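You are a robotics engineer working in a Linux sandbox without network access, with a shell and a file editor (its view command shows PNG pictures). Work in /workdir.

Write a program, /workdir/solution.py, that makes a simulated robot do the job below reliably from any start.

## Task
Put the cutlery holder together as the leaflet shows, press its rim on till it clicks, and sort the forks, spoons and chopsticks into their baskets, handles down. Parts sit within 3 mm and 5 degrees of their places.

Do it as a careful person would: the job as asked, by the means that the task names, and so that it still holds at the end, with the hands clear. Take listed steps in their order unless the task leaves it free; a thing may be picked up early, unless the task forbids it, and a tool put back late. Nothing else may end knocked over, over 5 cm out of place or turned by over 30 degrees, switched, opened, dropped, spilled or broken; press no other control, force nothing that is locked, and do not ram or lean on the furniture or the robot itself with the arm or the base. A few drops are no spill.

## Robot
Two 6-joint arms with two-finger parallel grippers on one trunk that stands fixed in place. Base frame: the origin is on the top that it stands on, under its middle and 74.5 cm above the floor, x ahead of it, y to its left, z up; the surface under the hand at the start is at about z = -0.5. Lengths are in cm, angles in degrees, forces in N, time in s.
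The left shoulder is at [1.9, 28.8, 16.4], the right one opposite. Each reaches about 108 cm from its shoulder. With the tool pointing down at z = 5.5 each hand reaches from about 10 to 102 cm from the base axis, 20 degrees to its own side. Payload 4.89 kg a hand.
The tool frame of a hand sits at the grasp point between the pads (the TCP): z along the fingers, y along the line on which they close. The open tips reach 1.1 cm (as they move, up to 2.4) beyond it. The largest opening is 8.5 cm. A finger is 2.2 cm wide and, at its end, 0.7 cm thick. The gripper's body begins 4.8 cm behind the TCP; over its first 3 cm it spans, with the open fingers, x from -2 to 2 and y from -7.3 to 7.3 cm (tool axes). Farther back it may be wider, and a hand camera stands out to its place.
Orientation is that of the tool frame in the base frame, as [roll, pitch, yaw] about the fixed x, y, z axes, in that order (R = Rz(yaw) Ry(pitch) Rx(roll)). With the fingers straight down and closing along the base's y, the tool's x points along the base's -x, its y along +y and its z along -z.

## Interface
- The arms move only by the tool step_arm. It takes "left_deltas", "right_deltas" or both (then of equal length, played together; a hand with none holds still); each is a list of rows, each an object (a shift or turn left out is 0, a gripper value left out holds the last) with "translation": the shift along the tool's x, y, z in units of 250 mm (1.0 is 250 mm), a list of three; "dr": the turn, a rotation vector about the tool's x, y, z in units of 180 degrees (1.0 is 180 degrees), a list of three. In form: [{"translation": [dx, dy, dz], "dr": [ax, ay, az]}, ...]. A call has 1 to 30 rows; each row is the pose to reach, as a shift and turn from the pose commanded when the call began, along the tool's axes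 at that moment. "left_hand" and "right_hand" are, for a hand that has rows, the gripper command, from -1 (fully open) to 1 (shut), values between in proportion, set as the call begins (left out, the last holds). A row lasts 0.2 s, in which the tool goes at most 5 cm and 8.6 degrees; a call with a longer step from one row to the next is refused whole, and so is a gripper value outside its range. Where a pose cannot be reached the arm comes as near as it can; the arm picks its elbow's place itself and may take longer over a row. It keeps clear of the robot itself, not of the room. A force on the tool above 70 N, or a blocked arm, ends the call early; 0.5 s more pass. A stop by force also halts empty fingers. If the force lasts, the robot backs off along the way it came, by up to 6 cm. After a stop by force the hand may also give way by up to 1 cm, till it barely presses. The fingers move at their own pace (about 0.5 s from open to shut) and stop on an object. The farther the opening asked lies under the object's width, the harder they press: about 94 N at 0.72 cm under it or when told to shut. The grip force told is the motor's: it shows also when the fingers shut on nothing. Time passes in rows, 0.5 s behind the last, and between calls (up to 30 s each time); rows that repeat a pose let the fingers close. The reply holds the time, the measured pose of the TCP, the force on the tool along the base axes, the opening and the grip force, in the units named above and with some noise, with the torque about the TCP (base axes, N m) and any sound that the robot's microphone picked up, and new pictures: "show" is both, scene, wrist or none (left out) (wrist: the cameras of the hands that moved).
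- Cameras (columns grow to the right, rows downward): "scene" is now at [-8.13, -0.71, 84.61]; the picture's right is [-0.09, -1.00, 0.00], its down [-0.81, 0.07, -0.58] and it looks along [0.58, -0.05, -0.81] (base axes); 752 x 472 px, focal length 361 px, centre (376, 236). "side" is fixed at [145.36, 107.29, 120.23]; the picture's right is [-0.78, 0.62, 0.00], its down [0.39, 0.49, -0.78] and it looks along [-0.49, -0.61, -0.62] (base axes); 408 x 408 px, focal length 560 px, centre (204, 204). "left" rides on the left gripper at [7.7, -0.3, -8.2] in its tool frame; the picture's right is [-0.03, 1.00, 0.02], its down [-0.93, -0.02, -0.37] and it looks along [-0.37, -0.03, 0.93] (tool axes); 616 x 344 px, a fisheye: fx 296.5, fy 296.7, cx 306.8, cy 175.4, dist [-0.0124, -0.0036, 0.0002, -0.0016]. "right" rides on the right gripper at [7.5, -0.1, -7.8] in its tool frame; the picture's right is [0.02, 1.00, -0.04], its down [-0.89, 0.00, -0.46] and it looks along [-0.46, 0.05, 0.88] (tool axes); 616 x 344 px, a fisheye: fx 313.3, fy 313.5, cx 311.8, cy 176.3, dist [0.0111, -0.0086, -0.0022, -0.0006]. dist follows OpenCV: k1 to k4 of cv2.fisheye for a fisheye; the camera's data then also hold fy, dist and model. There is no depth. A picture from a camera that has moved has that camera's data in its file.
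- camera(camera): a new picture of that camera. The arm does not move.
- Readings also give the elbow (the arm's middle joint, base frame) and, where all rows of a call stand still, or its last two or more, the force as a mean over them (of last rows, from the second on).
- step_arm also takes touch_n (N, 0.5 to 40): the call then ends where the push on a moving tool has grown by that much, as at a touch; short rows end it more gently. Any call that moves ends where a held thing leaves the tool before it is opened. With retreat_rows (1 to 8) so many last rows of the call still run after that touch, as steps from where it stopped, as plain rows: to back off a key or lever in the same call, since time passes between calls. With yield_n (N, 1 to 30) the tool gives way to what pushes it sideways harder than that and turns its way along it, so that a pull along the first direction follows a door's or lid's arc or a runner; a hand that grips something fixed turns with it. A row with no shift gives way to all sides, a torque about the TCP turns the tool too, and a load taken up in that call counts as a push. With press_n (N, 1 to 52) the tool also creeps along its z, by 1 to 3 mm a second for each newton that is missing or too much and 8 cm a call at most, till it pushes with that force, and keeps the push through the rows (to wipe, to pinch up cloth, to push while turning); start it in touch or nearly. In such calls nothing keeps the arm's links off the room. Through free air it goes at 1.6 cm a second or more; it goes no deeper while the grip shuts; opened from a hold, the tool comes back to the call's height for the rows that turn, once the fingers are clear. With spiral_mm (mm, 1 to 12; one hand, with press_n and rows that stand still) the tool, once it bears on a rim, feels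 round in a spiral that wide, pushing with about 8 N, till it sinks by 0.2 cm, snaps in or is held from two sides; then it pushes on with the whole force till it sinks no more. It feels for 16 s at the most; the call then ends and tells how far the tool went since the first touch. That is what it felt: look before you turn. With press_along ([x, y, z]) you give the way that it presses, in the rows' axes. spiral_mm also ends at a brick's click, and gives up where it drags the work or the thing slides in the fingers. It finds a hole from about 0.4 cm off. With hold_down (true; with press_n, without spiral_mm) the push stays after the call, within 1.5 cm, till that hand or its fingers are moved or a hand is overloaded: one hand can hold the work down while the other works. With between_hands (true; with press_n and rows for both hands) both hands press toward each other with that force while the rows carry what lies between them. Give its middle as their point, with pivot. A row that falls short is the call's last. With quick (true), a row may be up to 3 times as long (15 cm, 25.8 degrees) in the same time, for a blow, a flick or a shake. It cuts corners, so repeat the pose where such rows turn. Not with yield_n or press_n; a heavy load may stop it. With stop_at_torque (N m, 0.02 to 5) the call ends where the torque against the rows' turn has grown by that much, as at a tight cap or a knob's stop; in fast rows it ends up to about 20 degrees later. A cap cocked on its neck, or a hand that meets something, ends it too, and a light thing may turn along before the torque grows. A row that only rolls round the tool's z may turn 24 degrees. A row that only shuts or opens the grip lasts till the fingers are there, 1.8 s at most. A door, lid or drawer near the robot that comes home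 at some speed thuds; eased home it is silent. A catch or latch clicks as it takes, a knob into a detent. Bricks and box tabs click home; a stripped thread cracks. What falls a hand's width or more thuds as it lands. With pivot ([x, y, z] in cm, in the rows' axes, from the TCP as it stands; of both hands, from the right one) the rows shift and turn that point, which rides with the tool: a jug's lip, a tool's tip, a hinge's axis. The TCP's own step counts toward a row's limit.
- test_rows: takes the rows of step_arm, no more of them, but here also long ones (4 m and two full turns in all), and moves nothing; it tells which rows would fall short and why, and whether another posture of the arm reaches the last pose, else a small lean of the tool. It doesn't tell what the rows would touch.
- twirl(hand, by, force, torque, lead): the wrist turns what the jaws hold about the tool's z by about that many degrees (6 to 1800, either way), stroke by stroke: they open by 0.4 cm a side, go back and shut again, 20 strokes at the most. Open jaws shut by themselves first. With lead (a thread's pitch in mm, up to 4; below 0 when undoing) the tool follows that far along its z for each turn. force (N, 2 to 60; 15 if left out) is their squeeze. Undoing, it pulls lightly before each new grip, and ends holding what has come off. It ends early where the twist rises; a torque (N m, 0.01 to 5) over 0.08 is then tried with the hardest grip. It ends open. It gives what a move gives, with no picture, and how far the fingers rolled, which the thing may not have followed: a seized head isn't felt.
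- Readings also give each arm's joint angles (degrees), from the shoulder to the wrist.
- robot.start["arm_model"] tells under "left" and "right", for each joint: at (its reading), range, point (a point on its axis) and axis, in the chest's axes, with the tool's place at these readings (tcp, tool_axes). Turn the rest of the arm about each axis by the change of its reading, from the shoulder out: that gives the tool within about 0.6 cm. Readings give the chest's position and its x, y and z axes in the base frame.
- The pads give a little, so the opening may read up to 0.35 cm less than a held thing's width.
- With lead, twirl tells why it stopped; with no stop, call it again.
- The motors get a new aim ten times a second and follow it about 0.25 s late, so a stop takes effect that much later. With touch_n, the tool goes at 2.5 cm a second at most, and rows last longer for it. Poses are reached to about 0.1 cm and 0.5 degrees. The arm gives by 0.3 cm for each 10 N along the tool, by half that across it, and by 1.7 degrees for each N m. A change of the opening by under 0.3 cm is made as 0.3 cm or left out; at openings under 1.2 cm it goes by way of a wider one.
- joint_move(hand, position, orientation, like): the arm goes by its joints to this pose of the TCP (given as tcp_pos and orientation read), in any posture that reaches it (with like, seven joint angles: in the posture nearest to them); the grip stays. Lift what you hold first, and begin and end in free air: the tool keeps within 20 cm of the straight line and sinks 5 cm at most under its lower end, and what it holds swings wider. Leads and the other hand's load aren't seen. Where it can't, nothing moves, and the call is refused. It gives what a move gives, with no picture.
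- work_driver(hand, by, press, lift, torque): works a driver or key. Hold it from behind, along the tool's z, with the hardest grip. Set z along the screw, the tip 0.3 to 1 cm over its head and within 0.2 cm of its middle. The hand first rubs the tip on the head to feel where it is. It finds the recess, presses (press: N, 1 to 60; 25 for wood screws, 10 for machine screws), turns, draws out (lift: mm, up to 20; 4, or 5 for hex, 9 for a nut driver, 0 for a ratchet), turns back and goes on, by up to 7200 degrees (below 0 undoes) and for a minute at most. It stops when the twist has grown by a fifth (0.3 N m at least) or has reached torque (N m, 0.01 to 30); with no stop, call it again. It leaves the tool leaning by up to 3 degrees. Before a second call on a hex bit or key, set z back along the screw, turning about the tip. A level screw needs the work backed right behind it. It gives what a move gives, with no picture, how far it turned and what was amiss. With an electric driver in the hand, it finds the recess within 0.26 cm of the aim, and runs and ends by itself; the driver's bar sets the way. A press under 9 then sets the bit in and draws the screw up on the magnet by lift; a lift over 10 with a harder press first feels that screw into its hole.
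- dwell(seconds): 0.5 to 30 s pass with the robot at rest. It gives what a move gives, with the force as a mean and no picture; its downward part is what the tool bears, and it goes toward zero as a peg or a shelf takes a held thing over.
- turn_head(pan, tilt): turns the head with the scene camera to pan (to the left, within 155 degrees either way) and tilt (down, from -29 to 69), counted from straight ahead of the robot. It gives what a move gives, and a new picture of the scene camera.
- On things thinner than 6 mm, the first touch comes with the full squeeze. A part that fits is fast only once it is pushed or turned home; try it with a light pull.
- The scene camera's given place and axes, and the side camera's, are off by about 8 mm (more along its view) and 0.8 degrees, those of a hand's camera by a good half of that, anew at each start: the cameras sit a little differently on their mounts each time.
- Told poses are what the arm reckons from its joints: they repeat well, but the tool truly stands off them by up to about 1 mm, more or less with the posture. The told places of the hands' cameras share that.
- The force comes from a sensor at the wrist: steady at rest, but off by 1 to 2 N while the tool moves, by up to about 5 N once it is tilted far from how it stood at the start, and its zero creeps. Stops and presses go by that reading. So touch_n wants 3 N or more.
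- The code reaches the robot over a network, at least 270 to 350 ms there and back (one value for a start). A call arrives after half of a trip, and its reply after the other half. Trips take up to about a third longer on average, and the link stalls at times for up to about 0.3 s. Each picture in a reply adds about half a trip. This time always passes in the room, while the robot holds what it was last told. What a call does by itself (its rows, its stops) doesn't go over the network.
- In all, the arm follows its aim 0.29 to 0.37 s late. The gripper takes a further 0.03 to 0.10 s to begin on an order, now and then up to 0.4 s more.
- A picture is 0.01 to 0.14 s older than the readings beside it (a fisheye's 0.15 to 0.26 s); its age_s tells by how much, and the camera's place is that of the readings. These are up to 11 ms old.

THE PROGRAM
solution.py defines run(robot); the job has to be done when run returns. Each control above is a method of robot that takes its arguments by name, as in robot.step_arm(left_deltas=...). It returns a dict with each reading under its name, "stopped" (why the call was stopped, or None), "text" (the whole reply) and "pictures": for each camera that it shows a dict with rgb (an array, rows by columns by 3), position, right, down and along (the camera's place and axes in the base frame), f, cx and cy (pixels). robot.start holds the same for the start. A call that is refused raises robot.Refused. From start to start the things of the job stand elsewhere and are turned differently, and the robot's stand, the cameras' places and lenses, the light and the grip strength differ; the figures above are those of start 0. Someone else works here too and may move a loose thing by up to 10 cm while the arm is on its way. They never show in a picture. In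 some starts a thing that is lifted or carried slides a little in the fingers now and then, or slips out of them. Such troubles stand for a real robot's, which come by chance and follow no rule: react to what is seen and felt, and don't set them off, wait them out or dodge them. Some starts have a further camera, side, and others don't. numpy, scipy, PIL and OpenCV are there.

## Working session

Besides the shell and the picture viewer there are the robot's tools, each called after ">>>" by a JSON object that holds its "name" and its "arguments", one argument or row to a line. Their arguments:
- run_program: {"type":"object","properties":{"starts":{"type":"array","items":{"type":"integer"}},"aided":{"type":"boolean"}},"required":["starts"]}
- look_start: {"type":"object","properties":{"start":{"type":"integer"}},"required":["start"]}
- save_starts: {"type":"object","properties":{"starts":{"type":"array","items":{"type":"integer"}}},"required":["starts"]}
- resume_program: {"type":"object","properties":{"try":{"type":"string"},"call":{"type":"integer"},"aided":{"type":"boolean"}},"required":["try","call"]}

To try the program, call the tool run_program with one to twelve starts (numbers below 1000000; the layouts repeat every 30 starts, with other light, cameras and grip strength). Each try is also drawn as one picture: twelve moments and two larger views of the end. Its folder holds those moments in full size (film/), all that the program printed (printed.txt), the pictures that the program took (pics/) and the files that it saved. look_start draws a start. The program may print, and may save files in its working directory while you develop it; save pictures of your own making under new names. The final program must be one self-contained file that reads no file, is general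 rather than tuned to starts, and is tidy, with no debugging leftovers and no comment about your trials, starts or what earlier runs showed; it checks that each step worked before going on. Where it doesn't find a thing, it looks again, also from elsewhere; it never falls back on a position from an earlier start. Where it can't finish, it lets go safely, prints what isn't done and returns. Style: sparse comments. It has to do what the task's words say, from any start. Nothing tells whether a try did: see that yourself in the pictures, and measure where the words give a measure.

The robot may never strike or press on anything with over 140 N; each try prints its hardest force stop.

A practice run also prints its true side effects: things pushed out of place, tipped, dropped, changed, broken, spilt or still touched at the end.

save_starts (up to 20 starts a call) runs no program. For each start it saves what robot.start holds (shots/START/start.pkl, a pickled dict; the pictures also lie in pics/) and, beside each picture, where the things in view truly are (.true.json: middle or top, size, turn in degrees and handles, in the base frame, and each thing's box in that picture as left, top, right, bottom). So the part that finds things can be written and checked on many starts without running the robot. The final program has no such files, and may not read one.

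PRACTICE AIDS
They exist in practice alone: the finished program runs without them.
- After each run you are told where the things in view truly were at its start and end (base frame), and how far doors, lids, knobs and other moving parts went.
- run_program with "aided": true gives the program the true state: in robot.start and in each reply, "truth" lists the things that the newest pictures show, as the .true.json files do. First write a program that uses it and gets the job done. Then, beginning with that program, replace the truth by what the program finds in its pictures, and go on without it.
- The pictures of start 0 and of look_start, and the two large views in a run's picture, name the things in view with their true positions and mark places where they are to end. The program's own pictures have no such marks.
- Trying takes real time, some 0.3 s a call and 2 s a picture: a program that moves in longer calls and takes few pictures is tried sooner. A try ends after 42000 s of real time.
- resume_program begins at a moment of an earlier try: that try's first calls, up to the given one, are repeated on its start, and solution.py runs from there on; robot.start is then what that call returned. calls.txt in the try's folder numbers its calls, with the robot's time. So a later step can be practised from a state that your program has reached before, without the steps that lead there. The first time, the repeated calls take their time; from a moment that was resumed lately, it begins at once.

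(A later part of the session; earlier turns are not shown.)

```bash
cd /workdir && cat src/10_geom.py src/20_vision.py src/25_search.py
```

```text
"""Assembles the cutlery holder as its leaflet shows and sorts the cutlery into it.

Lengths are in cm, angles in degrees, forces in N. Poses are 4x4 matrices.
"""
import copy
from collections import namedtuple
from functools import partial

import cv2
import numpy as np
from scipy.optimize import least_squares
from scipy.spatial.distance import cdist
from scipy.spatial.transform import Rotation


# ---------------------------------------------------------------- geometry

def shift(x=0.0, y=0.0, z=0.0):
    T = np.eye(4)
    T[:3, 3] = x, y, z
    return T


def turn(x=0.0, y=0.0, z=0.0):
    T = np.eye(4)
    T[:3, :3] = cv2.Rodrigues(np.radians([x, y, z], dtype=float))[0]
    return T


def twist(v):
    T = turn(*v[3:])
    T[:3, 3] = v[:3]
    return T


def flat(x, y, z, yaw):
    return twist([x, y, z, 0, 0, yaw])


def inv(T):
    U = np.eye(4)
    U[:3, :3] = T[:3, :3].T
    U[:3, 3] = -T[:3, 3] @ T[:3, :3]
    return U


def apply(T, P):
    return np.asarray(P, float) @ T[:3, :3].T + T[:3, 3]


def unit(v):
    v = np.asarray(v, float)
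    return v / (np.linalg.norm(v, axis=-1, keepdims=True) + 1e-12)


def rotvec(T):
    return Rotation.from_matrix(T[:3, :3]).as_rotvec(degrees=True)


def yaw_of(T):
    return np.degrees(np.arctan2(T[1, 0], T[0, 0]))


def tilt_of(T):
    return np.degrees(np.arccos(np.clip(T[2, 2], -1, 1)))


def gap(A, B):
    """Distance and angle between two poses."""
    D = inv(A) @ B
    return np.linalg.norm(D[:3, 3]), np.linalg.norm(rotvec(D))


def blend(A, B, share):
    D = inv(A) @ B
    return A @ twist(share * np.r_[D[:3, 3], rotvec(D)])


def line(A, B):
    distance, angle = gap(A, B)
    return np.array([blend(A, B, share) for share in np.linspace(0, 1, int(max(distance, angle / 3)) + 2)])


class Box:
    def __init__(self, low, high, pose=np.eye(4)):
        self.low, self.high, self.pose = np.array(low, float), np.array(high, float), pose

    def at(self, T):
        return Box(self.low, self.high, T @ self.pose)

    def grid(self, spacing=4.5):
        cuts = [np.linspace(a, b, int((b - a) / spacing) + 2) for a, b in zip(self.low, self.high)]
        return apply(self.pose, np.stack(np.meshgrid(*cuts), -1).reshape(-1, 3))


class Boxes:
    """Many boxes, tested against many points at once."""

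    def __init__(self, boxes):
        self.boxes = boxes
        self.back = np.array([shift(*-(box.low + box.high) / 2) @ inv(box.pose) for box in boxes]).reshape(-1, 4, 4)
        self.half = np.array([(box.high - box.low) / 2 for box in boxes]).reshape(-1, 3, 1)

    def local(self, P):
        return self.back[:, :3, :3] @ P.reshape(-1, 3).T + self.back[:, :3, 3:]

    def distances(self, P):
        d = abs(self.local(P)) - self.half
        return (np.linalg.norm(np.maximum(d, 0), axis=1) + np.minimum(d.max(1), 0)).reshape(-1, *P.shape[:-1])

    def hide(self, eye, P):
        eye = self.local(eye)
        d = self.local(P) - eye + 1e-9
        middle, spread = -eye / d, self.half / abs(d)
        enter, leave = (middle - spread).max(1), (middle + spread).min(1)
        return ((enter < leave) & (leave > 0) & (enter < 0.99)).any(0).reshape(P.shape[:-1])


# ---------------------------------------------------------------- pictures

class View:
    """A picture with its camera; `mount` corrects the camera's told pose."""

    def __init__(self, picture, mount=np.eye(4), blinds=()):
        self.rgb = np.asarray(picture["rgb"], np.float32)
        axes = np.array([picture["right"], picture["down"], picture["along"]], float).T
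        self.told = shift(*picture["position"])
        self.told[:3, :3] = Rotation.from_matrix(axes).as_matrix()
        self.pose = self.told @ mount
        self.focal = np.array([picture["f"], picture.get("fy", picture["f"])])
        self.centre = np.array([picture["cx"], picture["cy"]])
        self.dist = picture["dist"] if picture.get("model") == "fisheye" else None
        self.blinds = Boxes(blinds)

    @property
    def eye(self):
        return self.pose[:3, 3]

    def behind(self, boxes):
        view = copy.copy(self)
        view.blinds = Boxes([*self.blinds.boxes, *boxes])
        return view

    def project(self, P):
        q = (P - self.eye) @ self.pose[:3, :3]
        if self.dist is None:
            scale = 1 / np.maximum(q[..., 2], 1e-3)
        else:
            r = np.hypot(q[..., 0], q[..., 1]) + 1e-9
            t = np.minimum(np.arctan2(r, q[..., 2]), 1.4)
            scale = t * np.polyval([*self.dist[::-1], 1], t * t) / r
        return q[..., :2] * scale[..., None] * self.focal + self.centre

    def sees(self, P):
        uv = self.project(P)
        size = np.array(self.rgb.shape[1::-1])
        ok = ((uv > 3) & (uv < size - 4)).all(-1)
        if self.dist is not None:
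            ok &= np.linalg.norm((uv - self.centre) / self.focal, axis=-1) < 0.98
        ok[ok] = ~self.blinds.hide(self.eye, P[ok])
        return ok

    def sample(self, uv, image=None):
        grid = uv.reshape(len(uv), -1, 2).astype(np.float32)
        image = self.rgb if image is None else image
        out = cv2.remap(image, grid, None, cv2.INTER_CUBIC, borderMode=cv2.BORDER_REPLICATE)
        return out.reshape(uv.shape[:-1] + image.shape[2:])


# An edge model is an array of short pieces: two ends, then the normals of the two faces that meet there.

def edge(a, b, n1, n2, step=1.2):
    a, b = np.array(a, float), np.array(b, float)
    cuts = np.linspace(a, b, max(1, round(np.linalg.norm(b - a) / step)) + 1)
    return [[p, q, n1, n2] for p, q in zip(cuts, cuts[1:])]


def frame_edges(hx, hy, z, up=1, out=1, at=(0, 0), trim=0.15, step=1.2):
    """A level rectangle; out is -1 round a hole."""
    x, y = at
    pieces = []
    for s in (-1, 1):
        pieces += edge((x + s * hx, y - hy + trim, z), (x + s * hx, y + hy - trim, z), (0, 0, up), (s * out, 0, 0), step)
        pieces += edge((x - hx + trim, y + s * hy, z), (x + hx - trim, y + s * hy, z), (0, 0, up), (0, s * out, 0), step)
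    return pieces


def post_edges(hx, hy, low, high, step=1.5):
    return [piece for sx in (-1, 1) for sy in (-1, 1)
            for piece in edge((sx * hx, sy * hy, low), (sx * hx, sy * hy, high), (sx, 0, 0), (0, sy, 0), step)]


# Each cue rates colour profiles (pieces, steps of half a pixel from inside to outside, rgb).

def slope(profiles):
    padded = np.pad(profiles, [(0, 0), (2, 2)] + [(0, 0)] * (profiles.ndim - 2), "edge")
    return padded[:, 4:] + padded[:, 3:-1] - padded[:, 1:-3] - padded[:, :-4]


def tone(rgb):
    return np.log(rgb.clip(0) + 12)


def redness(rgb):
    return tone(rgb) @ [1.7, -1.7, 0.5]


def paleness(rgb):
    return tone(rgb) @ [0.3, 0.45, 0.25]


def steeliness(rgb):
    return tone(rgb) @ [-0.3, 0.5, 0.8]


def black_on_wood(profiles):
    return slope(profiles @ [1.0, 0.0, -0.85]) * 80 / (profiles.mean((1, 2)) + 10).clip(30, 80)[:, None]


def any_step(profiles):
    return 35 * np.linalg.norm(slope(tone(profiles)), axis=-1)


def pale_on_dark(profiles):
    return -slope(profiles @ [0.3, 0.45, 0.25]) * 40 / (profiles.mean((1, 2)) + 10)[:, None]


def red_on_plain(profiles):
    return -30 * slope(redness(profiles))


def bright_line(profiles):
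    f = np.pad(profiles @ [-0.3, 0.5, 0.8], [(0, 0), (7, 7)], "edge")
    middle = (f[:, 5:-9] + f[:, 7:-7] + f[:, 9:-5]) / 3
    return middle - 0.75 * np.maximum(f[:, :-14], f[:, 14:]) - 0.25 * np.minimum(f[:, :-14], f[:, 14:])


class Shape:
    """What a thing looks like (edges, cue) and the room it takes (boxes)."""

    def __init__(self, edges, cue, boxes, outline=False, hiding=()):
        self.edges, self.cue, self.boxes = np.array(edges, float), cue, boxes
        self.outline, self.hiding = outline, Boxes(hiding)

    def on_any_ground(self):
        shape = copy.copy(self)
        shape.cue = self.cue if self.cue is bright_line else any_step
        return shape

    def points(self, spacing=4.5):
        return np.vstack([box.grid(spacing) for box in self.boxes])

    def upright(self):
        return np.eye(4)

    def stretch(self, points):
        return np.digitize(points[:, 1] / abs(self.edges[:, :2, 1]).max(), [-0.4, 0.4])

    def visible(self, view, T):
        """Ends of the pieces in sight, and for each a direction away from the thing."""
        a, b, n1, n2 = self.edges.transpose(1, 0, 2)
        eye = apply(inv(T), view.eye)
        sight = unit(eye - (a + b) / 2)
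        f1, f2 = (sight * n1).sum(-1), (sight * n2).sum(-1)
        ok = f1 * f2 < 0 if self.outline else np.maximum(f1, f2) > 0.12
        ok &= ~self.hiding.hide(eye, self.edges[:, :2]).any(1)
        return a[ok], b[ok], (n1 + n2)[ok]

    def match(self, view, T, reach):
        """Seeks each piece within `reach` pixels: model points, normals, pixels, strengths."""
        a, b, away = self.visible(view, T)
        ok = view.sees(apply(T, [a, b])).all(0)
        if not ok.any():
            return np.zeros((0, 3)), np.zeros((0, 2)), np.zeros((0, 2)), np.zeros(0)
        a, b, away = a[ok], b[ok], away[ok]
        points = a[:, None] + (b - a)[:, None] * np.linspace(0.07, 0.93, 7)[:, None]
        uv = view.project(apply(T, points))
        normal = unit((uv[:, -1] - uv[:, 0])[:, ::-1] * [1, -1])
        outside = view.project(apply(T, points[:, 3] + 0.05 * away)) - uv[:, 3]
        normal *= np.where((normal * outside).sum(-1) < 0, -1, 1)[:, None]
        steps = np.arange(-reach - 4, reach + 4.1, 0.5)
        profiles = view.sample(uv[:, :, None] + normal[:, None, None] * steps[:, None]).mean(1)
        score = self.cue(profiles)
        peak = np.zeros(score.shape, bool)
        peak[:, 8:-8] = (score[:, 8:-8] >= score[:, 7:-9]) & (score[:, 8:-8] > score[:, 9:-7])
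        best = (peak * score * np.exp(-(steps / reach) ** 2)).argmax(1).clip(1, len(steps) - 2)
        rows = np.arange(len(best))
        left, top, right = (score[rows, best + k] for k in (-1, 0, 1))
        offset = steps[best] + (0.25 * (left - right) / np.minimum(left - 2 * top + right, -1e-6)).clip(-0.3, 0.3)
        return points[:, 3], normal, uv[:, 3] + normal * offset[:, None], (top * peak[rows, best]).clip(0)


class Rod(Shape):
    """A slim thing along x. Each section is x, half width, height of the sides, depth of the keel."""

    def __init__(self, sections, thickness, cue, step=0.8):
        self.sections = sections = np.array(sections, float)
        x = np.concatenate([np.linspace(p, q, max(1, round((q - p) / step)), endpoint=False)
                            for p, q in zip(sections[:, 0], sections[1:, 0])] + [sections[-1:, 0]])
        w, z, keel = (np.interp(x, sections[:, 0], sections[:, k]) for k in (1, 2, 3))
        self.thickness, self.square = thickness, thickness is None
        h = w if self.square else thickness / 2
        self.spine, self.half = np.stack([x, 0 * x, z], -1), w
        self.rings = np.stack([np.stack([x, sy * w, z + sz * h], -1) for sy in (-1, 1) for sz in (-1, 1)]
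                              + [np.stack([x, sy * 0.35 * w, z - keel], -1) for sy in (-1, 1)], 1)
        parts = [self.rings[max(i[0] - 1, 0):i[-1] + 1] for i in np.array_split(np.arange(len(x)), 3)]
        boxes = [Box(part.min((0, 1)), part.max((0, 1))) for part in parts]
        super().__init__([], cue, boxes)

    def turned_over(self):
        return Rod(self.sections * [1, 1, -1, -1] + [0, 0, 1.3, 0], self.thickness, self.cue)

    def stretch(self, points):
        return np.digitize(points[:, 0], np.linspace(self.spine[0, 0] + 0.1, self.spine[-1, 0] - 0.1, 5))

    def point(self, x):
        return np.array([x, 0.0, np.interp(x, self.spine[:, 0], self.spine[:, 2])])

    def upright(self):
        """Its pose when it stands on the handle's end, with its upper face toward +x."""
        end = self.spine[0]
        run, _, rise = self.point(0) - end
        return turn(z=180) @ turn(y=np.degrees(np.arctan2(rise, run)) - 90) @ shift(*-end)

    def width(self, x):
        return 2 * np.interp(x, self.spine[:, 0], self.half)

    def visible(self, view, T):
        sight = apply(inv(T), view.eye) - self.spine[1:]
        across = unit(np.cross(np.diff(self.spine, axis=0), sight))
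        extent = ((self.rings[1:] + self.rings[:-1]) * across[:, None]).sum(-1)
        i = np.arange(len(across))
        hi, lo = extent.argmax(1), extent.argmin(1)
        last = [0, 0, -1, -1]
        ends, half = self.spine[last], self.half[last, None]
        sides = across[last] * half * [[0.9], [-0.9], [0.9], [-0.9]]
        if self.square:
            ends[:, 1:] -= unit(sight[0, 1:]) * half * np.sign(sight[last, :1] * ends[:, :1])
        return (np.concatenate([self.rings[i, hi], self.rings[i, lo], ends]),
                np.concatenate([self.rings[i + 1, hi], self.rings[i + 1, lo], ends + sides]),
                np.concatenate([across, -across, np.outer([-1, -1, 1, 1], [1, 0, 0])]))


class Assembly(Shape):
    """Shapes at fixed poses, fitted as one."""

    def __init__(self, members):
        self.members = members
        super().__init__(np.concatenate([apply(pose, shape.edges[:, :2]) for shape, pose in members]), None, [])

    def match(self, view, T, reach):
        found = [(pose, *shape.match(view, T @ pose, reach)) for shape, pose in self.members]
        return [np.concatenate(column) for column in zip(*[(apply(pose, points), *rest) for pose, points, *rest in found])]


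def misses(view, T, found):
    points, normal, uv, _ = found
    return ((view.project(apply(T, points)) - uv) * normal).sum(-1)


def weights(found):
    strength = found[3]
    return np.sqrt((strength / (np.median(strength) + 3)).clip(0, 1)) if len(strength) else strength


def hits_of(shape, views, T):
    """For each piece of edge in sight, how well the pictures show it just there, and the stretch it belongs to."""
    hits, places = [np.zeros(0)], [np.zeros(0)]
    for view in views:
        found = shape.match(view, T, 4)
        leeway = (0.08 * view.focal[0] / np.linalg.norm(apply(T, found[0]) - view.eye, axis=1)).clip(1.3, 3)
        hits.append(np.exp(-(misses(view, T, found) / leeway) ** 2) * (found[3] / 12).clip(0, 1))
        places.append(shape.stretch(found[0]))
    return np.concatenate(hits), np.concatenate(places)


def agreement(shape, views, T):
    hits, places = hits_of(shape, views, T)
    if len(hits) < 8:
        return 0.0
    return 0.6 * hits.mean() + 0.4 * min(np.r_[hits[places == k], 0.5].mean() for k in np.unique(places))


LEVEL = (5, 5, 0, 0, 0, 20)


def refine(shape, views, T, slack=LEVEL, reaches=(10, 6, 3, 2)):
    """Fits the pose to the edges; `slack` is how far each of its six freedoms may stray."""
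    slack, x, start = np.array(slack, float), np.zeros(6), T
    for reach in reaches:
        rows = [np.zeros((0, 8))]
        for view in views:
            points, normal, uv, _ = found = shape.match(view, T, reach)
            miss = ((view.project(apply(T, points + 0.01 * np.eye(4)[:, None, :3])) - uv) * normal).sum(-1)
            pull = (miss[:3] - miss[3]).T / 0.01
            rows.append(np.c_[pull, np.radians(np.cross(points, pull)), miss[3], weights(found) ** 2])
        rows = np.vstack(rows)
        J, miss, trust, step = rows[:, :6] * slack, rows[:, 6], rows[:, 7], np.zeros(6)
        for _ in range(8):
            w = trust / (1 + ((miss + J @ step) / (0.3 * reach)) ** 2)
            step = -np.linalg.solve(J.T @ (J * w[:, None]) + np.eye(6), J.T @ (w * miss) + x)
        x += step
        T = start @ twist(x * slack)
    return T, agreement(shape, views, T)


def displacement(shape, A, B):
    return np.linalg.norm(apply(A, shape.points()) - apply(B, shape.points()), axis=1).max()


def nearest_views(views, shape, T, count=3):
    points = apply(T, shape.points())
    worth = np.array([view.sees(points).mean() / np.linalg.norm(view.eye - T[:3, 3]) for view in views])
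    return [views[i] for i in np.argsort(-worth)[:count] if worth[i] >= 0.35 * max(worth)]


def best_fit(fits, head_start=0.0):
    """The pose and score of the best fit; the first one may be given a head start."""
    first, *others = list(fits) or [(None, 0.0)]
    return max([first, *others], key=lambda fit: fit[1] + head_start * (fit is first))


def level_grid(half_x, half_y, cell):
    x, y = (np.arange(-round(half / cell), round(half / cell) + 1) * cell for half in (half_x, half_y))
    return np.stack(np.broadcast_arrays(x[:, None], y[None], 0.0), -1)


class Stencil:
    """Seeks a footprint in pictures as seen from straight above, at the footprint's level."""

    def __init__(self, footprint, level, feature, yaws, halo=0.8, cell=0.25):
        self.level, self.feature, self.yaws, self.cell = level, feature, yaws, cell
        x, y, _ = level_grid(16, 16, 0.1).transpose(2, 0, 1)
        inside = footprint(x, y)
        around = (cv2.distanceTransform(np.uint8(~inside), cv2.DIST_L2, 5) < halo * 10) & ~inside
        self.radius = np.hypot(x, y)[around].max()
        sector = np.round(np.arctan2(y / y[around].max(), x / x[around].max()) * 2 / np.pi) % 4
        parts = [(inside, around)] + [(inside & (sector == k), around & (sector == k)) for k in range(4)]
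        self.whole, *self.parts = [cv2.GaussianBlur(np.float32(a / a.sum() - b / b.sum()), (0, 0), 4 * cell) * (10 * cell) ** 2
                                   for a, b in parts]

    def guesses(self, views, centre, half, count):
        """The likeliest poses round a point of the surface, each with its score."""
        points = level_grid(half[0] + self.radius + 1, half[1] + self.radius + 1, self.cell) + centre + [0, 0, self.level]
        plan, cover = np.zeros((2, *points.shape[:2]), np.float32)
        for view in views:
            seen = cv2.resize(np.float32(view.sees(points[::3, ::3])), plan.shape[::-1]) > 0.9
            weight = seen * (40 / np.linalg.norm(points - view.eye, axis=-1)) ** 6
            rgb = view.sample(view.project(points), cv2.GaussianBlur(view.rgb, (0, 0), 0.6)).clip(0) + 4
            plan += weight * self.feature(rgb)
            cover += weight
        plan /= cover + 1e-9
        grid = level_grid(self.radius, self.radius, self.cell)

        def turned(kernel, yaw):
            return cv2.remap(kernel, np.float32(apply(turn(z=-yaw), grid)[..., 1::-1] * 10 + 160), None, cv2.INTER_LINEAR)

        best, best_yaw = np.full(plan.shape, -9, np.float32), np.zeros(plan.shape)
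        for yaw in self.yaws:
            score = cv2.filter2D(plan, -1, turned(self.whole, yaw))
            best_yaw[score > best] = yaw
            best = np.maximum(best, score)
        peaks = (best == cv2.dilate(best, np.ones((7, 7)))) & (abs(points - centre)[..., :2] <= half).all(-1)
        found, r = [], len(grid) // 2
        for i, j in np.argwhere(peaks)[np.argsort(-best[peaks])[:60]]:
            scores = [(plan[i - r:i + r + 1, j - r:j + r + 1] * turned(part, best_yaw[i, j])).sum() for part in self.parts]
            found.append((flat(*points[i, j, :2], centre[2], best_yaw[i, j]), (best[i, j] + min(scores)) / 2))
        return sorted(found, key=lambda guess: -guess[1])[:count]
```

```bash
cd /workdir && cat src/30_things.py; ls src
```

```text
# ---------------------------------------------------------------- things

MAT = 0.8
TRAY_FLOOR, TRAY_WALL = 0.6, 1.5
SLEEVE_HEIGHT, BASKET_HEIGHT, TAB_HEIGHT, RIM_HEIGHT = 8.4, 8.3, 10.4, 1.3
HOLDER_HEIGHT, SLOT_FLOOR = 9.7, 0.4
PITCH = 7.72
WINDOW = (2.875, 3.45)
SLOT_X, SLOT_Y = 1.45, 1.8
SEATS = [shift(0, y, TRAY_FLOOR) for y in (-PITCH, 0, PITCH)]
RIM_SEAT = shift(z=HOLDER_HEIGHT - RIM_HEIGHT)
SLOTS = [(x, y) for x in (-SLOT_X, SLOT_X) for y in (-SLOT_Y, SLOT_Y)]
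BASKET_CORE = Box((-2.6, -3.2, 0.5), (2.6, 3.2, BASKET_HEIGHT - 0.1))
HUES = 1.5 * np.eye(3) - 0.5


def not_wood(rgb):
    return -((rgb[..., 0] - rgb[..., 2]) / rgb.sum(-1)).clip(-0.08, 0.3) * 4


def saturation(rgb):
    return (np.ptp(rgb, axis=-1) / (rgb.max(-1) + 10) / 0.45).clip(0, 1)


SHEET = shift(z=0.3) @ turn(y=-30)
SHEET_HALF, SHEET_HEIGHT = 21.0, 29.7


def sheet_edges(step):
    up, slant = (0, 0, 1), SHEET[:3, 2]
    low, high = (apply(SHEET, [[0, -SHEET_HALF, h], [0, SHEET_HALF, h]]) for h in (0, SHEET_HEIGHT))
    return (edge(*low, up, -slant, 3) + edge(*high, up, slant, 3)
            + edge(low[0], high[0], up, (0, -1, 0), step) + edge(low[1], high[1], up, (0, 1, 0), step))


LEAFLET = Shape(sheet_edges(2), pale_on_dark,
                [Box((-0.4, -SHEET_HALF, 0), (0, SHEET_HALF, SHEET_HEIGHT), SHEET),
                 Box((0, -14, 0), (2, 14, 22), shift(-18.5) @ turn(y=9))])
LEAFLET_FOOT = Box((-19.5, -SHEET_HALF, 0), (0, SHEET_HALF, 3))
LEAFLET_FROM_ABOVE = Shape(sheet_edges(6) + frame_edges(9.75, SHEET_HALF, 0.3, at=(-9.75, 0)), any_step, [],
                           hiding=[Box((-0.4, 0.5 - SHEET_HALF, 0.5), (-0.2, SHEET_HALF - 0.5, SHEET_HEIGHT - 0.5), SHEET)])


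def rim_edges():
    pieces = frame_edges(3.81, 12.1, RIM_HEIGHT, trim=1) + frame_edges(3.81, 12.1, 0, -1, trim=1)
    for y in (-PITCH, 0, PITCH):
        pieces += frame_edges(*WINDOW, RIM_HEIGHT, 1, -1, (0, y), 0.5) + frame_edges(*WINDOW, 0.8, -1, -1, (0, y), 0.5)
    return pieces


def sleeve_edges():
    pieces = frame_edges(3.27, 11.63, SLEEVE_HEIGHT, trim=0.5)
    for y in (-PITCH / 2, PITCH / 2):
        pieces += edge((-2.8, y, SLEEVE_HEIGHT - 0.3), (2.8, y, SLEEVE_HEIGHT - 0.3), (0, 0, 1), (0, 1, 0))
    return pieces


def basket_shape(funnel):
    pieces = frame_edges(3, 3.6, BASKET_HEIGHT) + post_edges(3, 3.6, 0.5, BASKET_HEIGHT) + frame_edges(2.9, 3.5, 0.15, -1, trim=0.4)
    pieces += frame_edges(0.2, 2.15, TAB_HEIGHT, trim=0.05) + post_edges(0.2, 2.15, BASKET_HEIGHT, TAB_HEIGHT)
    for slot in SLOTS:
        pieces += frame_edges(*funnel, BASKET_HEIGHT, 1, -1, slot)
    tab = Box((-0.2, -2.15, BASKET_HEIGHT), (0.2, 2.15, TAB_HEIGHT))
    return Shape(pieces, any_step, [Box((-3, -3.6, 0), (3, 3.6, BASKET_HEIGHT)), tab], hiding=[tab, BASKET_CORE])


def ladder(outer, window):
    """The footprint of a frame with three windows."""
    return lambda x, y: (abs(x) < outer[0]) & (abs(y) < outer[1]) & (
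        (abs(x) > window[0]) | (np.minimum(abs(y), abs(abs(y) - PITCH)) > window[1]))


def standing_out(feature, size, most):
    """The feature as far as it stands out from its surroundings in thin strokes."""
    return lambda rgb: cv2.morphologyEx(feature(rgb), cv2.MORPH_TOPHAT, np.ones((size, size))).clip(0, most) / most


def sleeve_stencil(level, yaws):
    return Stencil(ladder((3.55, 11.9), (3.0, 3.55)), level + SLEEVE_HEIGHT, standing_out(steeliness, 5, 0.4), yaws)


class Thing:
    def __init__(self, name, shape, pose, kind=None, placed=False):
        self.name, self.shape, self.pose, self.kind, self.placed = name, shape, pose, kind, placed

    @property
    def place(self):
        return self.pose[:3, 3]

    @property
    def middle(self):
        return apply(self.pose, self.shape.points()).mean(0)

    def on_either_face(self, fit):
        """Tries a way of fitting with each face up, and keeps the face that fits clearly better."""
        fits = {self.shape: fit(self.shape)}
        if fits[self.shape][1] < 0.8:
            fits.update({face: fit(face) for face in self.kind.faces if face is not self.shape})
        self.shape = max(fits, key=lambda face: max(fits[face][1], 0.45) + 0.06 * (face is self.shape))
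        return fits[self.shape]


class Kind:
    """A sort of loose thing, and how to find it."""
    slack, head_start, convincing = LEVEL, 0.0, 0.56
    second_thoughts = [shift(x, y) for x in (-0.6, 0, 0.6) for y in (-0.6, 0, 0.6)]

    def __init__(self, name, shape, stencil, count=1):
        self.name, self.shape, self.stencil, self.count = name, shape, stencil, count
        self.faces, self.seated_shape = [shape], shape.on_any_ground()

    def variants(self, guess):
        return [guess]

    def fit(self, shape, views, pose, reaches=(8, 5, 3, 2)):
        return refine(shape, views, pose, self.slack, reaches)

    def refit(self, shape, views, pose):
        """The best fit near a pose that is about right."""
        fits = [self.fit(shape, views, pose, reaches) for reaches in ((4, 3, 2), (8, 5, 3, 2), (14, 9, 5, 3, 2))]
        if best_fit(fits)[1] < 0.75:
            fits += [self.fit(shape, views, pose @ change, (6, 4, 3, 2)) for change in self.second_thoughts]
        return best_fit(fits, self.head_start)

    def sits_at(self, views, pose):
        slack = (0.1, 0.1, 0.05, 0.2, 0.2, 0.5)
        score = max(refine(self.seated_shape, views, pose, slack, reaches)[1] for reaches in ((3, 2), (5, 3, 2)))
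        note('sits', self.name, '%.2f' % score)
        return score > 0.57

    def find(self, views, centre, half):
        """Things that may be of this kind, with their scores."""
        for guess, score in self.stencil.guesses(views, centre, half, 2 * self.count + 6):
            if score > 0.03:
                near = nearest_views(views, self.shape, guess)
                pose, score = best_fit(self.fit(self.shape, near, T) for T in self.variants(guess))
                thing = Thing(self.name, self.shape, pose, self)
                if 0.4 < score < 0.65:
                    thing.pose, score = thing.on_either_face(lambda face: self.refit(face, near, pose))
                yield thing, score


class Frame(Kind):
    """The sleeve or the rim. It rests level, unless it has fallen partly onto something."""

    def fit(self, shape, views, pose, reaches=(8, 5, 3, 2)):
        fits = [super().fit(shape, views, pose, reaches)]
        for lift in (0.3, 1.2) if fits[0][1] < 0.65 else ():
            aslant, score = refine(shape, views, pose @ shift(z=lift), (3, 3, 1, 6, 12, 10), (10, 6, 4, 3, 2))
            if abs(apply(aslant - pose, shape.points())[:, 2]).max() > 0.6:
                fits.append((aslant, score - 0.1))
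        return best_fit(fits, 0.1)


class Basket(Kind):
    slack, convincing = (3, 3, 0.7, 15, 15, 20), 0.52

    def __init__(self, name, channel, funnel):
        def top(x, y):
            return (abs(x) < 3) & (abs(y) < 3.6) & ((abs(abs(x) - SLOT_X) > funnel[0]) | (abs(abs(y) - SLOT_Y) > funnel[1]))

        def colour(rgb):
            return (rgb @ self.hue / (cv2.dilate(rgb[..., channel], np.ones((9, 9))) + 10)).clip(0) * 3

        super().__init__(name, basket_shape(funnel), Stencil(top, BASKET_HEIGHT - 0.3, colour, range(-90, 90, 10)))
        self.channel, self.hue = channel, HUES[channel]
        self.blob = Stencil(lambda x, y: np.hypot(x, y) < 4.5, 3.5, colour, [0], 3, 0.4)
        self.seated_shape.edges = self.shape.edges[(abs(self.shape.edges[:, 0, :2]) < (2.9, 3.5)).all(1)]

    def variants(self, guess):
        leans = ((0, 0), (9, 0), (-9, 0), (0, 9), (0, -9))
        return [guess @ twist([0, 0, BASKET_HEIGHT, x, y, 0]) @ flat(0, 0, -BASKET_HEIGHT, yaw) for yaw in (0, 90) for x, y in leans]

    def fit(self, shape, views, pose, reaches=(8, 5, 3, 2)):
        pose, score = refine(shape, views, pose, self.slack if tilt_of(pose) < 45 else (1.5, 1.5, 3, 12, 12, 3), reaches)
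        return pose, score * self.has_colour(views, pose)

    def refit(self, shape, views, pose):
        fits = [super().refit(shape, views, pose)]
        if tilt_of(pose) > 45:
            fits.append(super().refit(shape, views, pose @ shift(z=BASKET_HEIGHT) @ turn(x=180)))
        return max(fits, key=lambda fit: (hits_of(shape, views, fit[0])[0] - 0.4).sum())

    def find(self, views, centre, half):
        """One that does not stand anywhere may lie on its side."""
        found = list(super().find(views, centre, half))
        for guess, _ in self.blob.guesses(views, centre, half, 3) if best_fit(found)[1] < 0.65 else []:
            near = nearest_views(views, self.shape, guess)
            lying = [guess @ flat(0, 0, height, yaw) @ turn(y=90) @ flat(0, 0, -BASKET_HEIGHT / 2, roll)
                     for height, roll in ((3, 0), (3.6, 90)) for yaw in range(0, 360, 20)]
            pose, score = self.refit(self.shape, near, best_fit(self.fit(self.shape, near, T, (14, 9, 5, 3, 2)) for T in lying)[0])
            if score > 0.6:
                found.append((Thing(self.name, self.shape, pose, self), score))
        return found

    def tint(self, rgb):
        return tone(rgb) @ self.hue

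    def has_colour(self, views, pose):
        spots = apply(pose, BASKET_CORE.grid(0.6))
        spots = spots[np.argsort(spots[:, 2])[-120:]]
        rgb = np.concatenate([np.zeros((1, 3))] + [view.sample(view.project(spots))[view.sees(spots)] for view in views])
        tints = np.percentile(tone(rgb) @ HUES, 60, axis=0)
        return tints.argmax() == self.channel and tints.max() > 0.15

    def sits_at(self, views, pose):
        return super().sits_at(views, pose) and self.has_colour(views, pose)

    def is_filled(self, view, pose, slot):
        """Whether something that is not of the basket's colour rises from this slot."""
        image, channels = cv2.GaussianBlur(view.rgb, (0, 0), 0.8), [self.channel, int(self.channel == 0)]
        top, mouth = (view.sample(view.project(apply(pose @ shift(z=BASKET_HEIGHT), points)), image)[..., channels].T
                      for points in (level_grid(2.5, 3, 0.5), level_grid(0.4, 0.7, 0.1) + (*slot, 0.7)))
        foreign = (mouth[1] - mouth[0] * np.median(top[1] / (top[0] + 1))) / (mouth[0] + 0.1 * np.percentile(top[0], 75) + 3)
        note('filled', '%.2f' % np.percentile(foreign, 92))
        return np.percentile(foreign, 92) > 0.12


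class Stage(Kind):
    """The holder as far as it is built: the baskets in it and its uppermost frame."""
    head_start = 0.06
    second_thoughts = [shift(x, y) for x in (-0.9, 0, 0.9) for y in (-0.9, 0, 0.9)]

    def __init__(self, baskets, frames=(), stencil=None):
        members = [*frames, *((basket.seated_shape, seat) for basket, seat in zip(baskets, SEATS))]
        super().__init__("holder", Assembly(members), stencil)


class Holder(Stage):
    """All parts together. The two edges of a bar of the rim look alike, so the colours beside them count too."""
    convincing = 0.6

    def __init__(self, baskets, rim):
        def windows(x, y):
            return (abs(x) < WINDOW[0]) & (np.minimum(abs(y), abs(abs(y) - PITCH)) < WINDOW[1])

        super().__init__(baskets, [(rim.seated_shape, RIM_SEAT)], Stencil(windows, HOLDER_HEIGHT - 0.3, saturation, range(-24, 25)))
        sills = np.array([frame_edges(*WINDOW, HOLDER_HEIGHT, 1, -1, seat[:2, 3], 0.4) for seat in SEATS])
        middle, inward = sills[:, :, :2].mean(2), sills[:, :, 3]
        self.probes = np.array([middle - 0.35 * inward, middle + 0.35 * inward, middle + 0.35 * inward - (0, 0, 0.8)])
        self.baskets, self.sides = baskets, inward @ (1, 2, 0)

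    def fit(self, shape, views, pose, reaches=(5, 3, 2)):
        pose, score = super().fit(shape, views, pose, reaches)
        probes, hits, seen = apply(pose, self.probes), np.zeros(self.sides.shape), np.zeros(self.sides.shape)
        for view in views:
            rgb = view.sample(view.project(probes))
            bar, *inside = np.stack([basket.tint(rgb[:, k]) for k, basket in enumerate(self.baskets)], 1)
            shown = view.sees(probes).all(0)
            hits += shown * ((np.maximum(*inside) - abs(bar) - 0.1) / 0.15).clip(0, 1)
            seen += shown
        framing = min((hits[self.sides == k].sum() + 2.4) / (seen[self.sides == k].sum() + 3) for k in np.unique(self.sides))
        return pose, np.sqrt(score * framing)


class Piece(Kind):
    slack = (3, 3, 0.3, 0, 2, 15)
    second_thoughts = [flat(x, 0, z, yaw) for x in (-0.6, 0, 0.6) for z in (-MAT, 0, MAT) for yaw in (0, 180)]

    def __init__(self, name, shape, feature, level, turn_range):
        def outline(x, y):
            return abs(y) < np.interp(x, shape.spine[:, 0], shape.half, 0, 0)

        super().__init__(name, shape, Stencil(outline, level, feature, turn_range, 0.7), 4)
        if not shape.square:
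            self.faces.append(shape.turned_over())
        x, y = (0.3, 0.3) if shape.square else (0.5, 1.2)
        self.seated_shape = Shape([], None, [Box((-x, -y, 0), (x, y, SLOT_FLOOR + np.ptp(shape.spine[:, 0])))])

    def variants(self, guess):
        return [guess @ flat(x, 0, 0, yaw) for x in (-2, -1, 0, 1, 2) for yaw in (0, 180)]


TRAY = Kind("tray", Shape(frame_edges(4.1, 12.4, TRAY_WALL, trim=1) + frame_edges(4.06, 12.4, 0, -1, trim=1), black_on_wood,
                          [Box((-4.1, -12.4, 0), (4.1, 12.4, TRAY_WALL))], outline=True),
            Stencil(lambda x, y: (abs(x) < 4.2) & (abs(y) < 12.4), 1.2, not_wood, range(-24, 25, 2), 1.1, 0.4))
RIM = Frame("rim", Shape(rim_edges(), black_on_wood, [Box((-3.81, -12.1, 0), (3.81, 12.1, RIM_HEIGHT))], outline=True),
            Stencil(ladder((3.85, 12.15), (2.85, 3.4)), 1.0, not_wood, range(-90, 90, 3)))
SLEEVE = Frame("sleeve", Shape(sleeve_edges(), bright_line, [Box((-3.4, -11.7, 0), (3.4, 11.7, SLEEVE_HEIGHT))]),
               sleeve_stencil(0, range(-90, 90, 2)))
GREEN_BASKET = Basket("green basket", 1, (0.88, 0.88))
BLUE_BASKET = Basket("blue basket", 2, (0.97, 1.24))
RED_BASKET = Basket("red basket", 0, (0.97, 1.24))
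CHOPSTICK = Piece("chopstick", Rod([(-10.5, 0.33, 1.05, 0), (10.5, 0.17, 1.05, 0)], None, red_on_plain),
                  standing_out(redness, 7, 0.5), 1.05, range(-90, 90, 2))
SPOON = Piece("spoon", Rod([(-7.87, 0.4, 0.33, 0), (-7.4, 0.62, 0.3, 0), (-6.2, 0.67, 0.38, 0), (-3, 0.56, 0.73, 0),
                            (0, 0.4, 1.12, 0), (2.2, 0.43, 1.09, 0), (3, 1.05, 1.05, 0.4), (4, 1.55, 1.1, 0.85),
                            (5.1, 1.7, 1.12, 1), (6.2, 1.55, 1.17, 0.85), (7.2, 1.02, 1.2, 0.45), (7.83, 0.35, 1.2, 0)],
                           0.1, pale_on_dark), standing_out(paleness, 17, 0.7), 0.9, range(-180, 180, 4))
FORK = Piece("fork", Rod([(-8.25, 0.4, 0.33, 0), (-7.7, 0.64, 0.3, 0), (-6.5, 0.67, 0.37, 0), (-3, 0.56, 0.75, 0),
                          (0, 0.41, 1.11, 0), (1.8, 0.41, 0.91, 0), (3, 1.02, 0.52, 0), (4.2, 1.28, 0.33, 0),
                          (6, 1.2, 0.37, 0), (8.19, 1.02, 1.15, 0)],
                         0.1, pale_on_dark), standing_out(paleness, 17, 0.7), 0.6, range(-180, 180, 4))
BASKETS, PIECES = (GREEN_BASKET, BLUE_BASKET, RED_BASKET), (CHOPSTICK, SPOON, FORK)
KINDS = (SLEEVE, *BASKETS, RIM, *PIECES)
LOOKALIKES = {SPOON: FORK, FORK: SPOON}
BASKET_ROW = Stage(BASKETS)
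STAGES = {kind: Stage(BASKETS[:count], [(SLEEVE.shape, SEATS[1])], sleeve_stencil(TRAY_FLOOR, range(-24, 25, 2)))
          for count, kind in enumerate((SLEEVE, *BASKETS))}
STAGES[RIM] = Holder(BASKETS, RIM)
10_geom.py
20_vision.py
25_search.py
30_things.py
40_arm.py
50_cell.py
55_grasps.py
60_job.py
```

```bash
cd /workdir && ls runs/033_start208 && head -c 1500 runs/033_start208/printed.txt && grep -n -i "chopstick" runs/033_start208/notes.txt | head -40 | cut -c1-220; cat dev/trace.py | head -80
```

```text
calls.txt
film
film.png
log.pkl
notes.txt
pics
printed.txt
solution.py
retry: the sleeve is not where it was
retry: the chopstick slipped out of the fingers
retry: the spoon slid in the fingers
retry: the spoon slipped out of the fingers
The holder is assembled and the cutlery is sorted.
real 2376 s, cpu 142 s
74:#220 PLAN chopstick right tilt -55 open 2.6 cost 5.4
75:#223  confirm (chopstick[ 53.28 -28.34   0.53][  0.4   0.4 -87.7],(View)) -> True
76:#226  confirm (chopstick[ 53.25 -28.46   0.6 ][  0.9   1.  -87.4],(View,View)) -> True
78:#231 take (right,chopstick[ 53.25 -28.46   0.6 ][  0.9   1.  -87.4],Grasp) ->
79:#239 load chopstick [-0.17  0.01  0.04][-0.3 -0.9 -0.3] 0.64 2 0
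84:#252 stands chopstick [51.7   2.49  0.57][0.  0.  4.1] [-1.45 -9.52]
85:#252 PLAN chopstick left tilt -55 open 2.6 cost 9.4
86:#255  confirm (chopstick[45.29 33.82  0.58][  0.2   0.2 -97. ],(View)) -> True
87:#258  confirm (chopstick[45.27 33.77  0.59][  0.7   0.6 -96.7],(View,View)) -> True
90:#263 LOST chopstick 0.0 [45.04 31.75  7.  ][-100.3  -89.   -53.2]
91:#263 RETRY the chopstick slipped out of the fingers
96:#280 PLAN chopstick left tilt -55 open 2.6 cost 10.9
97:#283  confirm (chopstick[45.45 33.64  0.57][  0.1   0.1 -96.5],(View)) -> True
98:#286  confirm (chopstick[45.42 33.57  0.59][  0.7   0.6 -96.1],(View,View)) -> True
100:#291 take (left,chopstick[45.42 33.57  0.59][  0.7   0.6 -96.1],Grasp) ->
101:#297 load chopstick [-0.1  -0.06  0.  ][-0.3 -0.5  0.1] 0.73 2 0
106:#310 stands chopstick [51.7   2.49  0.57][0.  0.  4.1] [-1.45 -5.92]
107:#310 PLAN chopstick left tilt -55 open 2.6 cost 14.7
108:#312  confirm (chopstick[49.19 33.99  0.61][-0.1  0.1 92.9],(View)) -> True
109:#315  confirm (chopstick[49.12 34.16  0.77][-1.   1.  92.4],(View,View)) -> True
111:#320 take (left,chopstick[49.12 34.16  0.77][-1.   1.  92.4],Grasp) ->
112:#327 load chopstick [-0.28 -0.   -0.15][ 0.1 -0.6  0.1] 0.68 2 0
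117:#341 stands chopstick [51.7   2.49  0.57][0.  0.  4.1] [ 1.45 -9.52]
118:#341 PLAN chopstick right tilt 12 open 2.6 cost 11.3
119:#345  confirm (chopstick[ 49.54 -29.27   0.49][ 0.1 -0.1 91.4],(View)) -> True
120:#348  confirm (chopstick[ 49.44 -29.13   0.72][-0.1  0.1 91.2],(View,View)) -> True
122:#353 take (right,chopstick[ 49.44 -29.13   0.72][-0.1  0.1 91.2],Grasp) ->
125:#359 PLAN chopstick right tilt -55 open 2.6 cost 8.3
126:#363  confirm (chopstick[64.29 -4.42 -0.36][ -0.3  -0.3 -86.6],(View)) -> True
127:#366  confirm (chopstick[64.24 -4.55 -0.29][  1.2   1.3 -85.7],(View,View)) -> True
130:#373 take (right,chopstick[64.24 -4.55 -0.29][  1.2   1.3 -85.7],Grasp) ->
131:#380 load chopstick [-0.15 -0.01  0.12][-0.3 -1.2 -0.2] 0.54 2 0
136:#394 stands chopstick [51.7   2.49  0.57][0.  0.  4.1] [ 1.45 -5.92]
_trace(Cell,'touch_tray')
_trace(Handling,'confirm set_down slide_leaflet')
_g = Arm.grip
def _grip(s, w):
    r = _g(s, w)
    if w == 0: note('shut', s.name, r)
    return r
Arm.grip = _grip
_fm = Cell.fit_mount
def _fit_mount(s, arm, *a):
    r = _fm(s, arm, *a); note('MOUNT', arm.name, np.r_[arm.mount[:3, 3], rotvec(arm.mount)].round(4).tolist(), '%.2f' % r, ps(s.tray.pose)); return r
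Cell.fit_mount = _fit_mount
_tk = Handling.take
def _take(s, p):
    note('PLAN', p.thing.name, p.arm.name, 'tilt %.0f' % -np.degrees(np.arcsin(p.grasp.pose[2, 0])), 'open', p.grasp.opening, 'cost %.1f' % p.cost)
    r = _tk(s, p); note('take (%s,%s,Grasp) ->' % (p.arm.name, _fmt(p.thing)) if r else 'REPLAN'); return r
Handling.take = _take
_ts = Cell.take_stock
def _stock(s, *a, **k):
    _ts(s, *a, **k); note('STOCK', ' '.join('%s(%.0f,%.0f,%.1f)' % (t.name[:2], *t.place[:2], t.place[2] - s.level) for t in s.loose(*KINDS)))
Cell.take_stock = _stock
```

```bash
cd /workdir && ls shots/0 shots/0/pics; python - <<'E'
import json,glob
f=sorted(glob.glob('shots/0/pics/*scene*.true.json'))[0]
d=json.load(open(f))
print(json.dumps(d)[:2500])
E
ls v | head -50
```

```text
shots/0:
pics
start.pkl

shots/0/pics:
000_left.json
000_left.png
000_left.true.json
000_right.json
000_right.png
000_right.true.json
000_scene.json
000_scene.png
000_scene.true.json
000_side.json
000_side.png
000_side.true.json
{"time_s": 0.0, "things": [{"name": "steel sleeve", "centre": [66.1, -1.9, 4.5], "size": [23.4, 6.8, 8.4], "yaw": -92.0, "tilt": 0, "foot_top_z": [0.3, 8.7], "box": [317, 174, 399, 211]}, {"name": "green chopstick basket", "centre": [36.3, 36.1, 5.5], "size": [7.2, 6.0, 10.4], "yaw": 89.0, "tilt": 0, "foot_top_z": [0.3, 10.7], "box": [186, 271, 232, 309]}, {"name": "red chopstick", "centre": [52.1, -33.2, 1.4], "size": [21.0, 0.7, 0.7], "yaw": -88.0, "tilt": 0, "foot_top_z": [1.0, 1.8], "box": [434, 226, 505, 235]}, {"name": "red chopstick", "centre": [48.1, -32.8, 1.4], "size": [21.0, 0.7, 0.7], "yaw": -77.0, "tilt": 0, "foot_top_z": [1.0, 1.8], "box": [437, 232, 504, 252]}, {"name": "red chopstick", "centre": [46.2, 30.0, 1.4], "size": [21.0, 0.7, 0.7], "yaw": 88.0, "tilt": 0, "foot_top_z":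 [1.0, 1.8], "box": [205, 258, 284, 264]}, {"name": "red chopstick", "centre": [42.7, 29.2, 1.4], "size": [21.0, 0.7, 0.7], "yaw": -90.0, "tilt": 0, "foot_top_z": [1.0, 1.8], "box": [223, 269, 286, 275]}, {"name": "blue spoon basket", "centre": [41.0, -26.0, 5.5], "size": [7.2, 6.0, 10.4], "yaw": 106.0, "tilt": 0, "foot_top_z": [0.3, 10.7], "box": [436, 237, 477, 279]}, {"name": "cream spoon", "centre": [62.8, -34.8, 0.9], "size": [15.7, 3.4, 1.2], "yaw": -11.0, "tilt": 0, "foot_top_z": [0.3, 1.6], "box": [460, 184, 471, 225]}, {"name": "cream spoon", "centre": [66.6, -22.2, 0.9], "size": [15.7, 3.4, 1.2], "yaw": 20.0, "tilt": 0, "foot_top_z": [0.3, 1.6], "box": [410, 178, 438, 216]}, {"name": "cream spoon", "centre": [57.9, 19.3, 0.9], "size": [15.7, 3.4, 1.2], "yaw": -175.0, "tilt": 0, "foot_top_z": [0.3, 1.6], "box": [282, 206, 294, 247]}, {"name": "cream spoon", "centre": [60.0, 29.7, 0.9], "size": [15.7, 3.4, 1.2], "yaw": 4.0, "tilt": 0, "foot_top_z": [0.3, 1.6], "box": [247, 201, 258, 245]}, {"name": "red fork basket", "centre": [37.8, -45.1, 5.3], "size": [7.2, 6.0, 10.4], "yaw": 112.0, "tilt": 11, "foot_top_z": [-0.5, 11.2], "box": [507, 243, 554, 284]}, {"name": "cream fork", "centre": [65.9, -41.5, 0.9], "size": [16.4, 2.5, 1.2], "yaw": -1.0, "tilt": 0, "foot_top_z": [0.3, 1.5], "box": [476, 175, 493, 216]}, {"name": "cream fork", "centre": [62.6, -29.8, 0.9], "size": [16.4, 2.5, 1.2], "yaw": 0.0, "tilt": 0, "foot_top_z": [0.3, 1.5], "box": [442, 184, 457, 227]}, {"name": "cream fork", "centre": [60.5, 23.1, 0.9], "size": [16.4, 2.5, 1.2], "yaw": 175.0, "tilt": 0, "foot_top_z": [0.3, 1.5], "box": [267, 199, 282, 241]}, {"name": "cream fork", "centre": [56.6, 
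022_start150.pkl
022_start155.pkl
022_start156.pkl
a.png
b.png
c.png
c0.png
c1.png
d.png
dry.txt
e2
hull_019_start31.pkl
hull_019_start35.pkl
hull_019_start36.pkl
hull_020_start120.pkl
hull_020_start121.pkl
hull_020_start122.pkl
hull_020_start123.pkl
hull_020_start124.pkl
hull_020_start125.pkl
hull_020_start127.pkl
hull_020_start128.pkl
hull_020_start129.pkl
hull_020_start130.pkl
hull_020_start131.pkl
hull_020_start132.pkl
hull_021_start133.pkl
hull_021_start134.pkl
hull_021_start135.pkl
hull_021_start136.pkl
hull_021_start137.pkl
hull_021_start138.pkl
hull_021_start139.pkl
hull_021_start140.pkl
hull_021_start141.pkl
hull_021_start142.pkl
hull_021_start143.pkl
hull_021_start144.pkl
hull_022_start145.pkl
hull_022_start146.pkl
hull_022_start147.pkl
hull_022_start148.pkl
hull_022_start149.pkl
hull_022_start150.pkl
hull_022_start151.pkl
hull_022_start152.pkl
hull_022_start153.pkl
hull_022_start154.pkl
hull_022_start155.pkl
hull_022_start156.pkl
```

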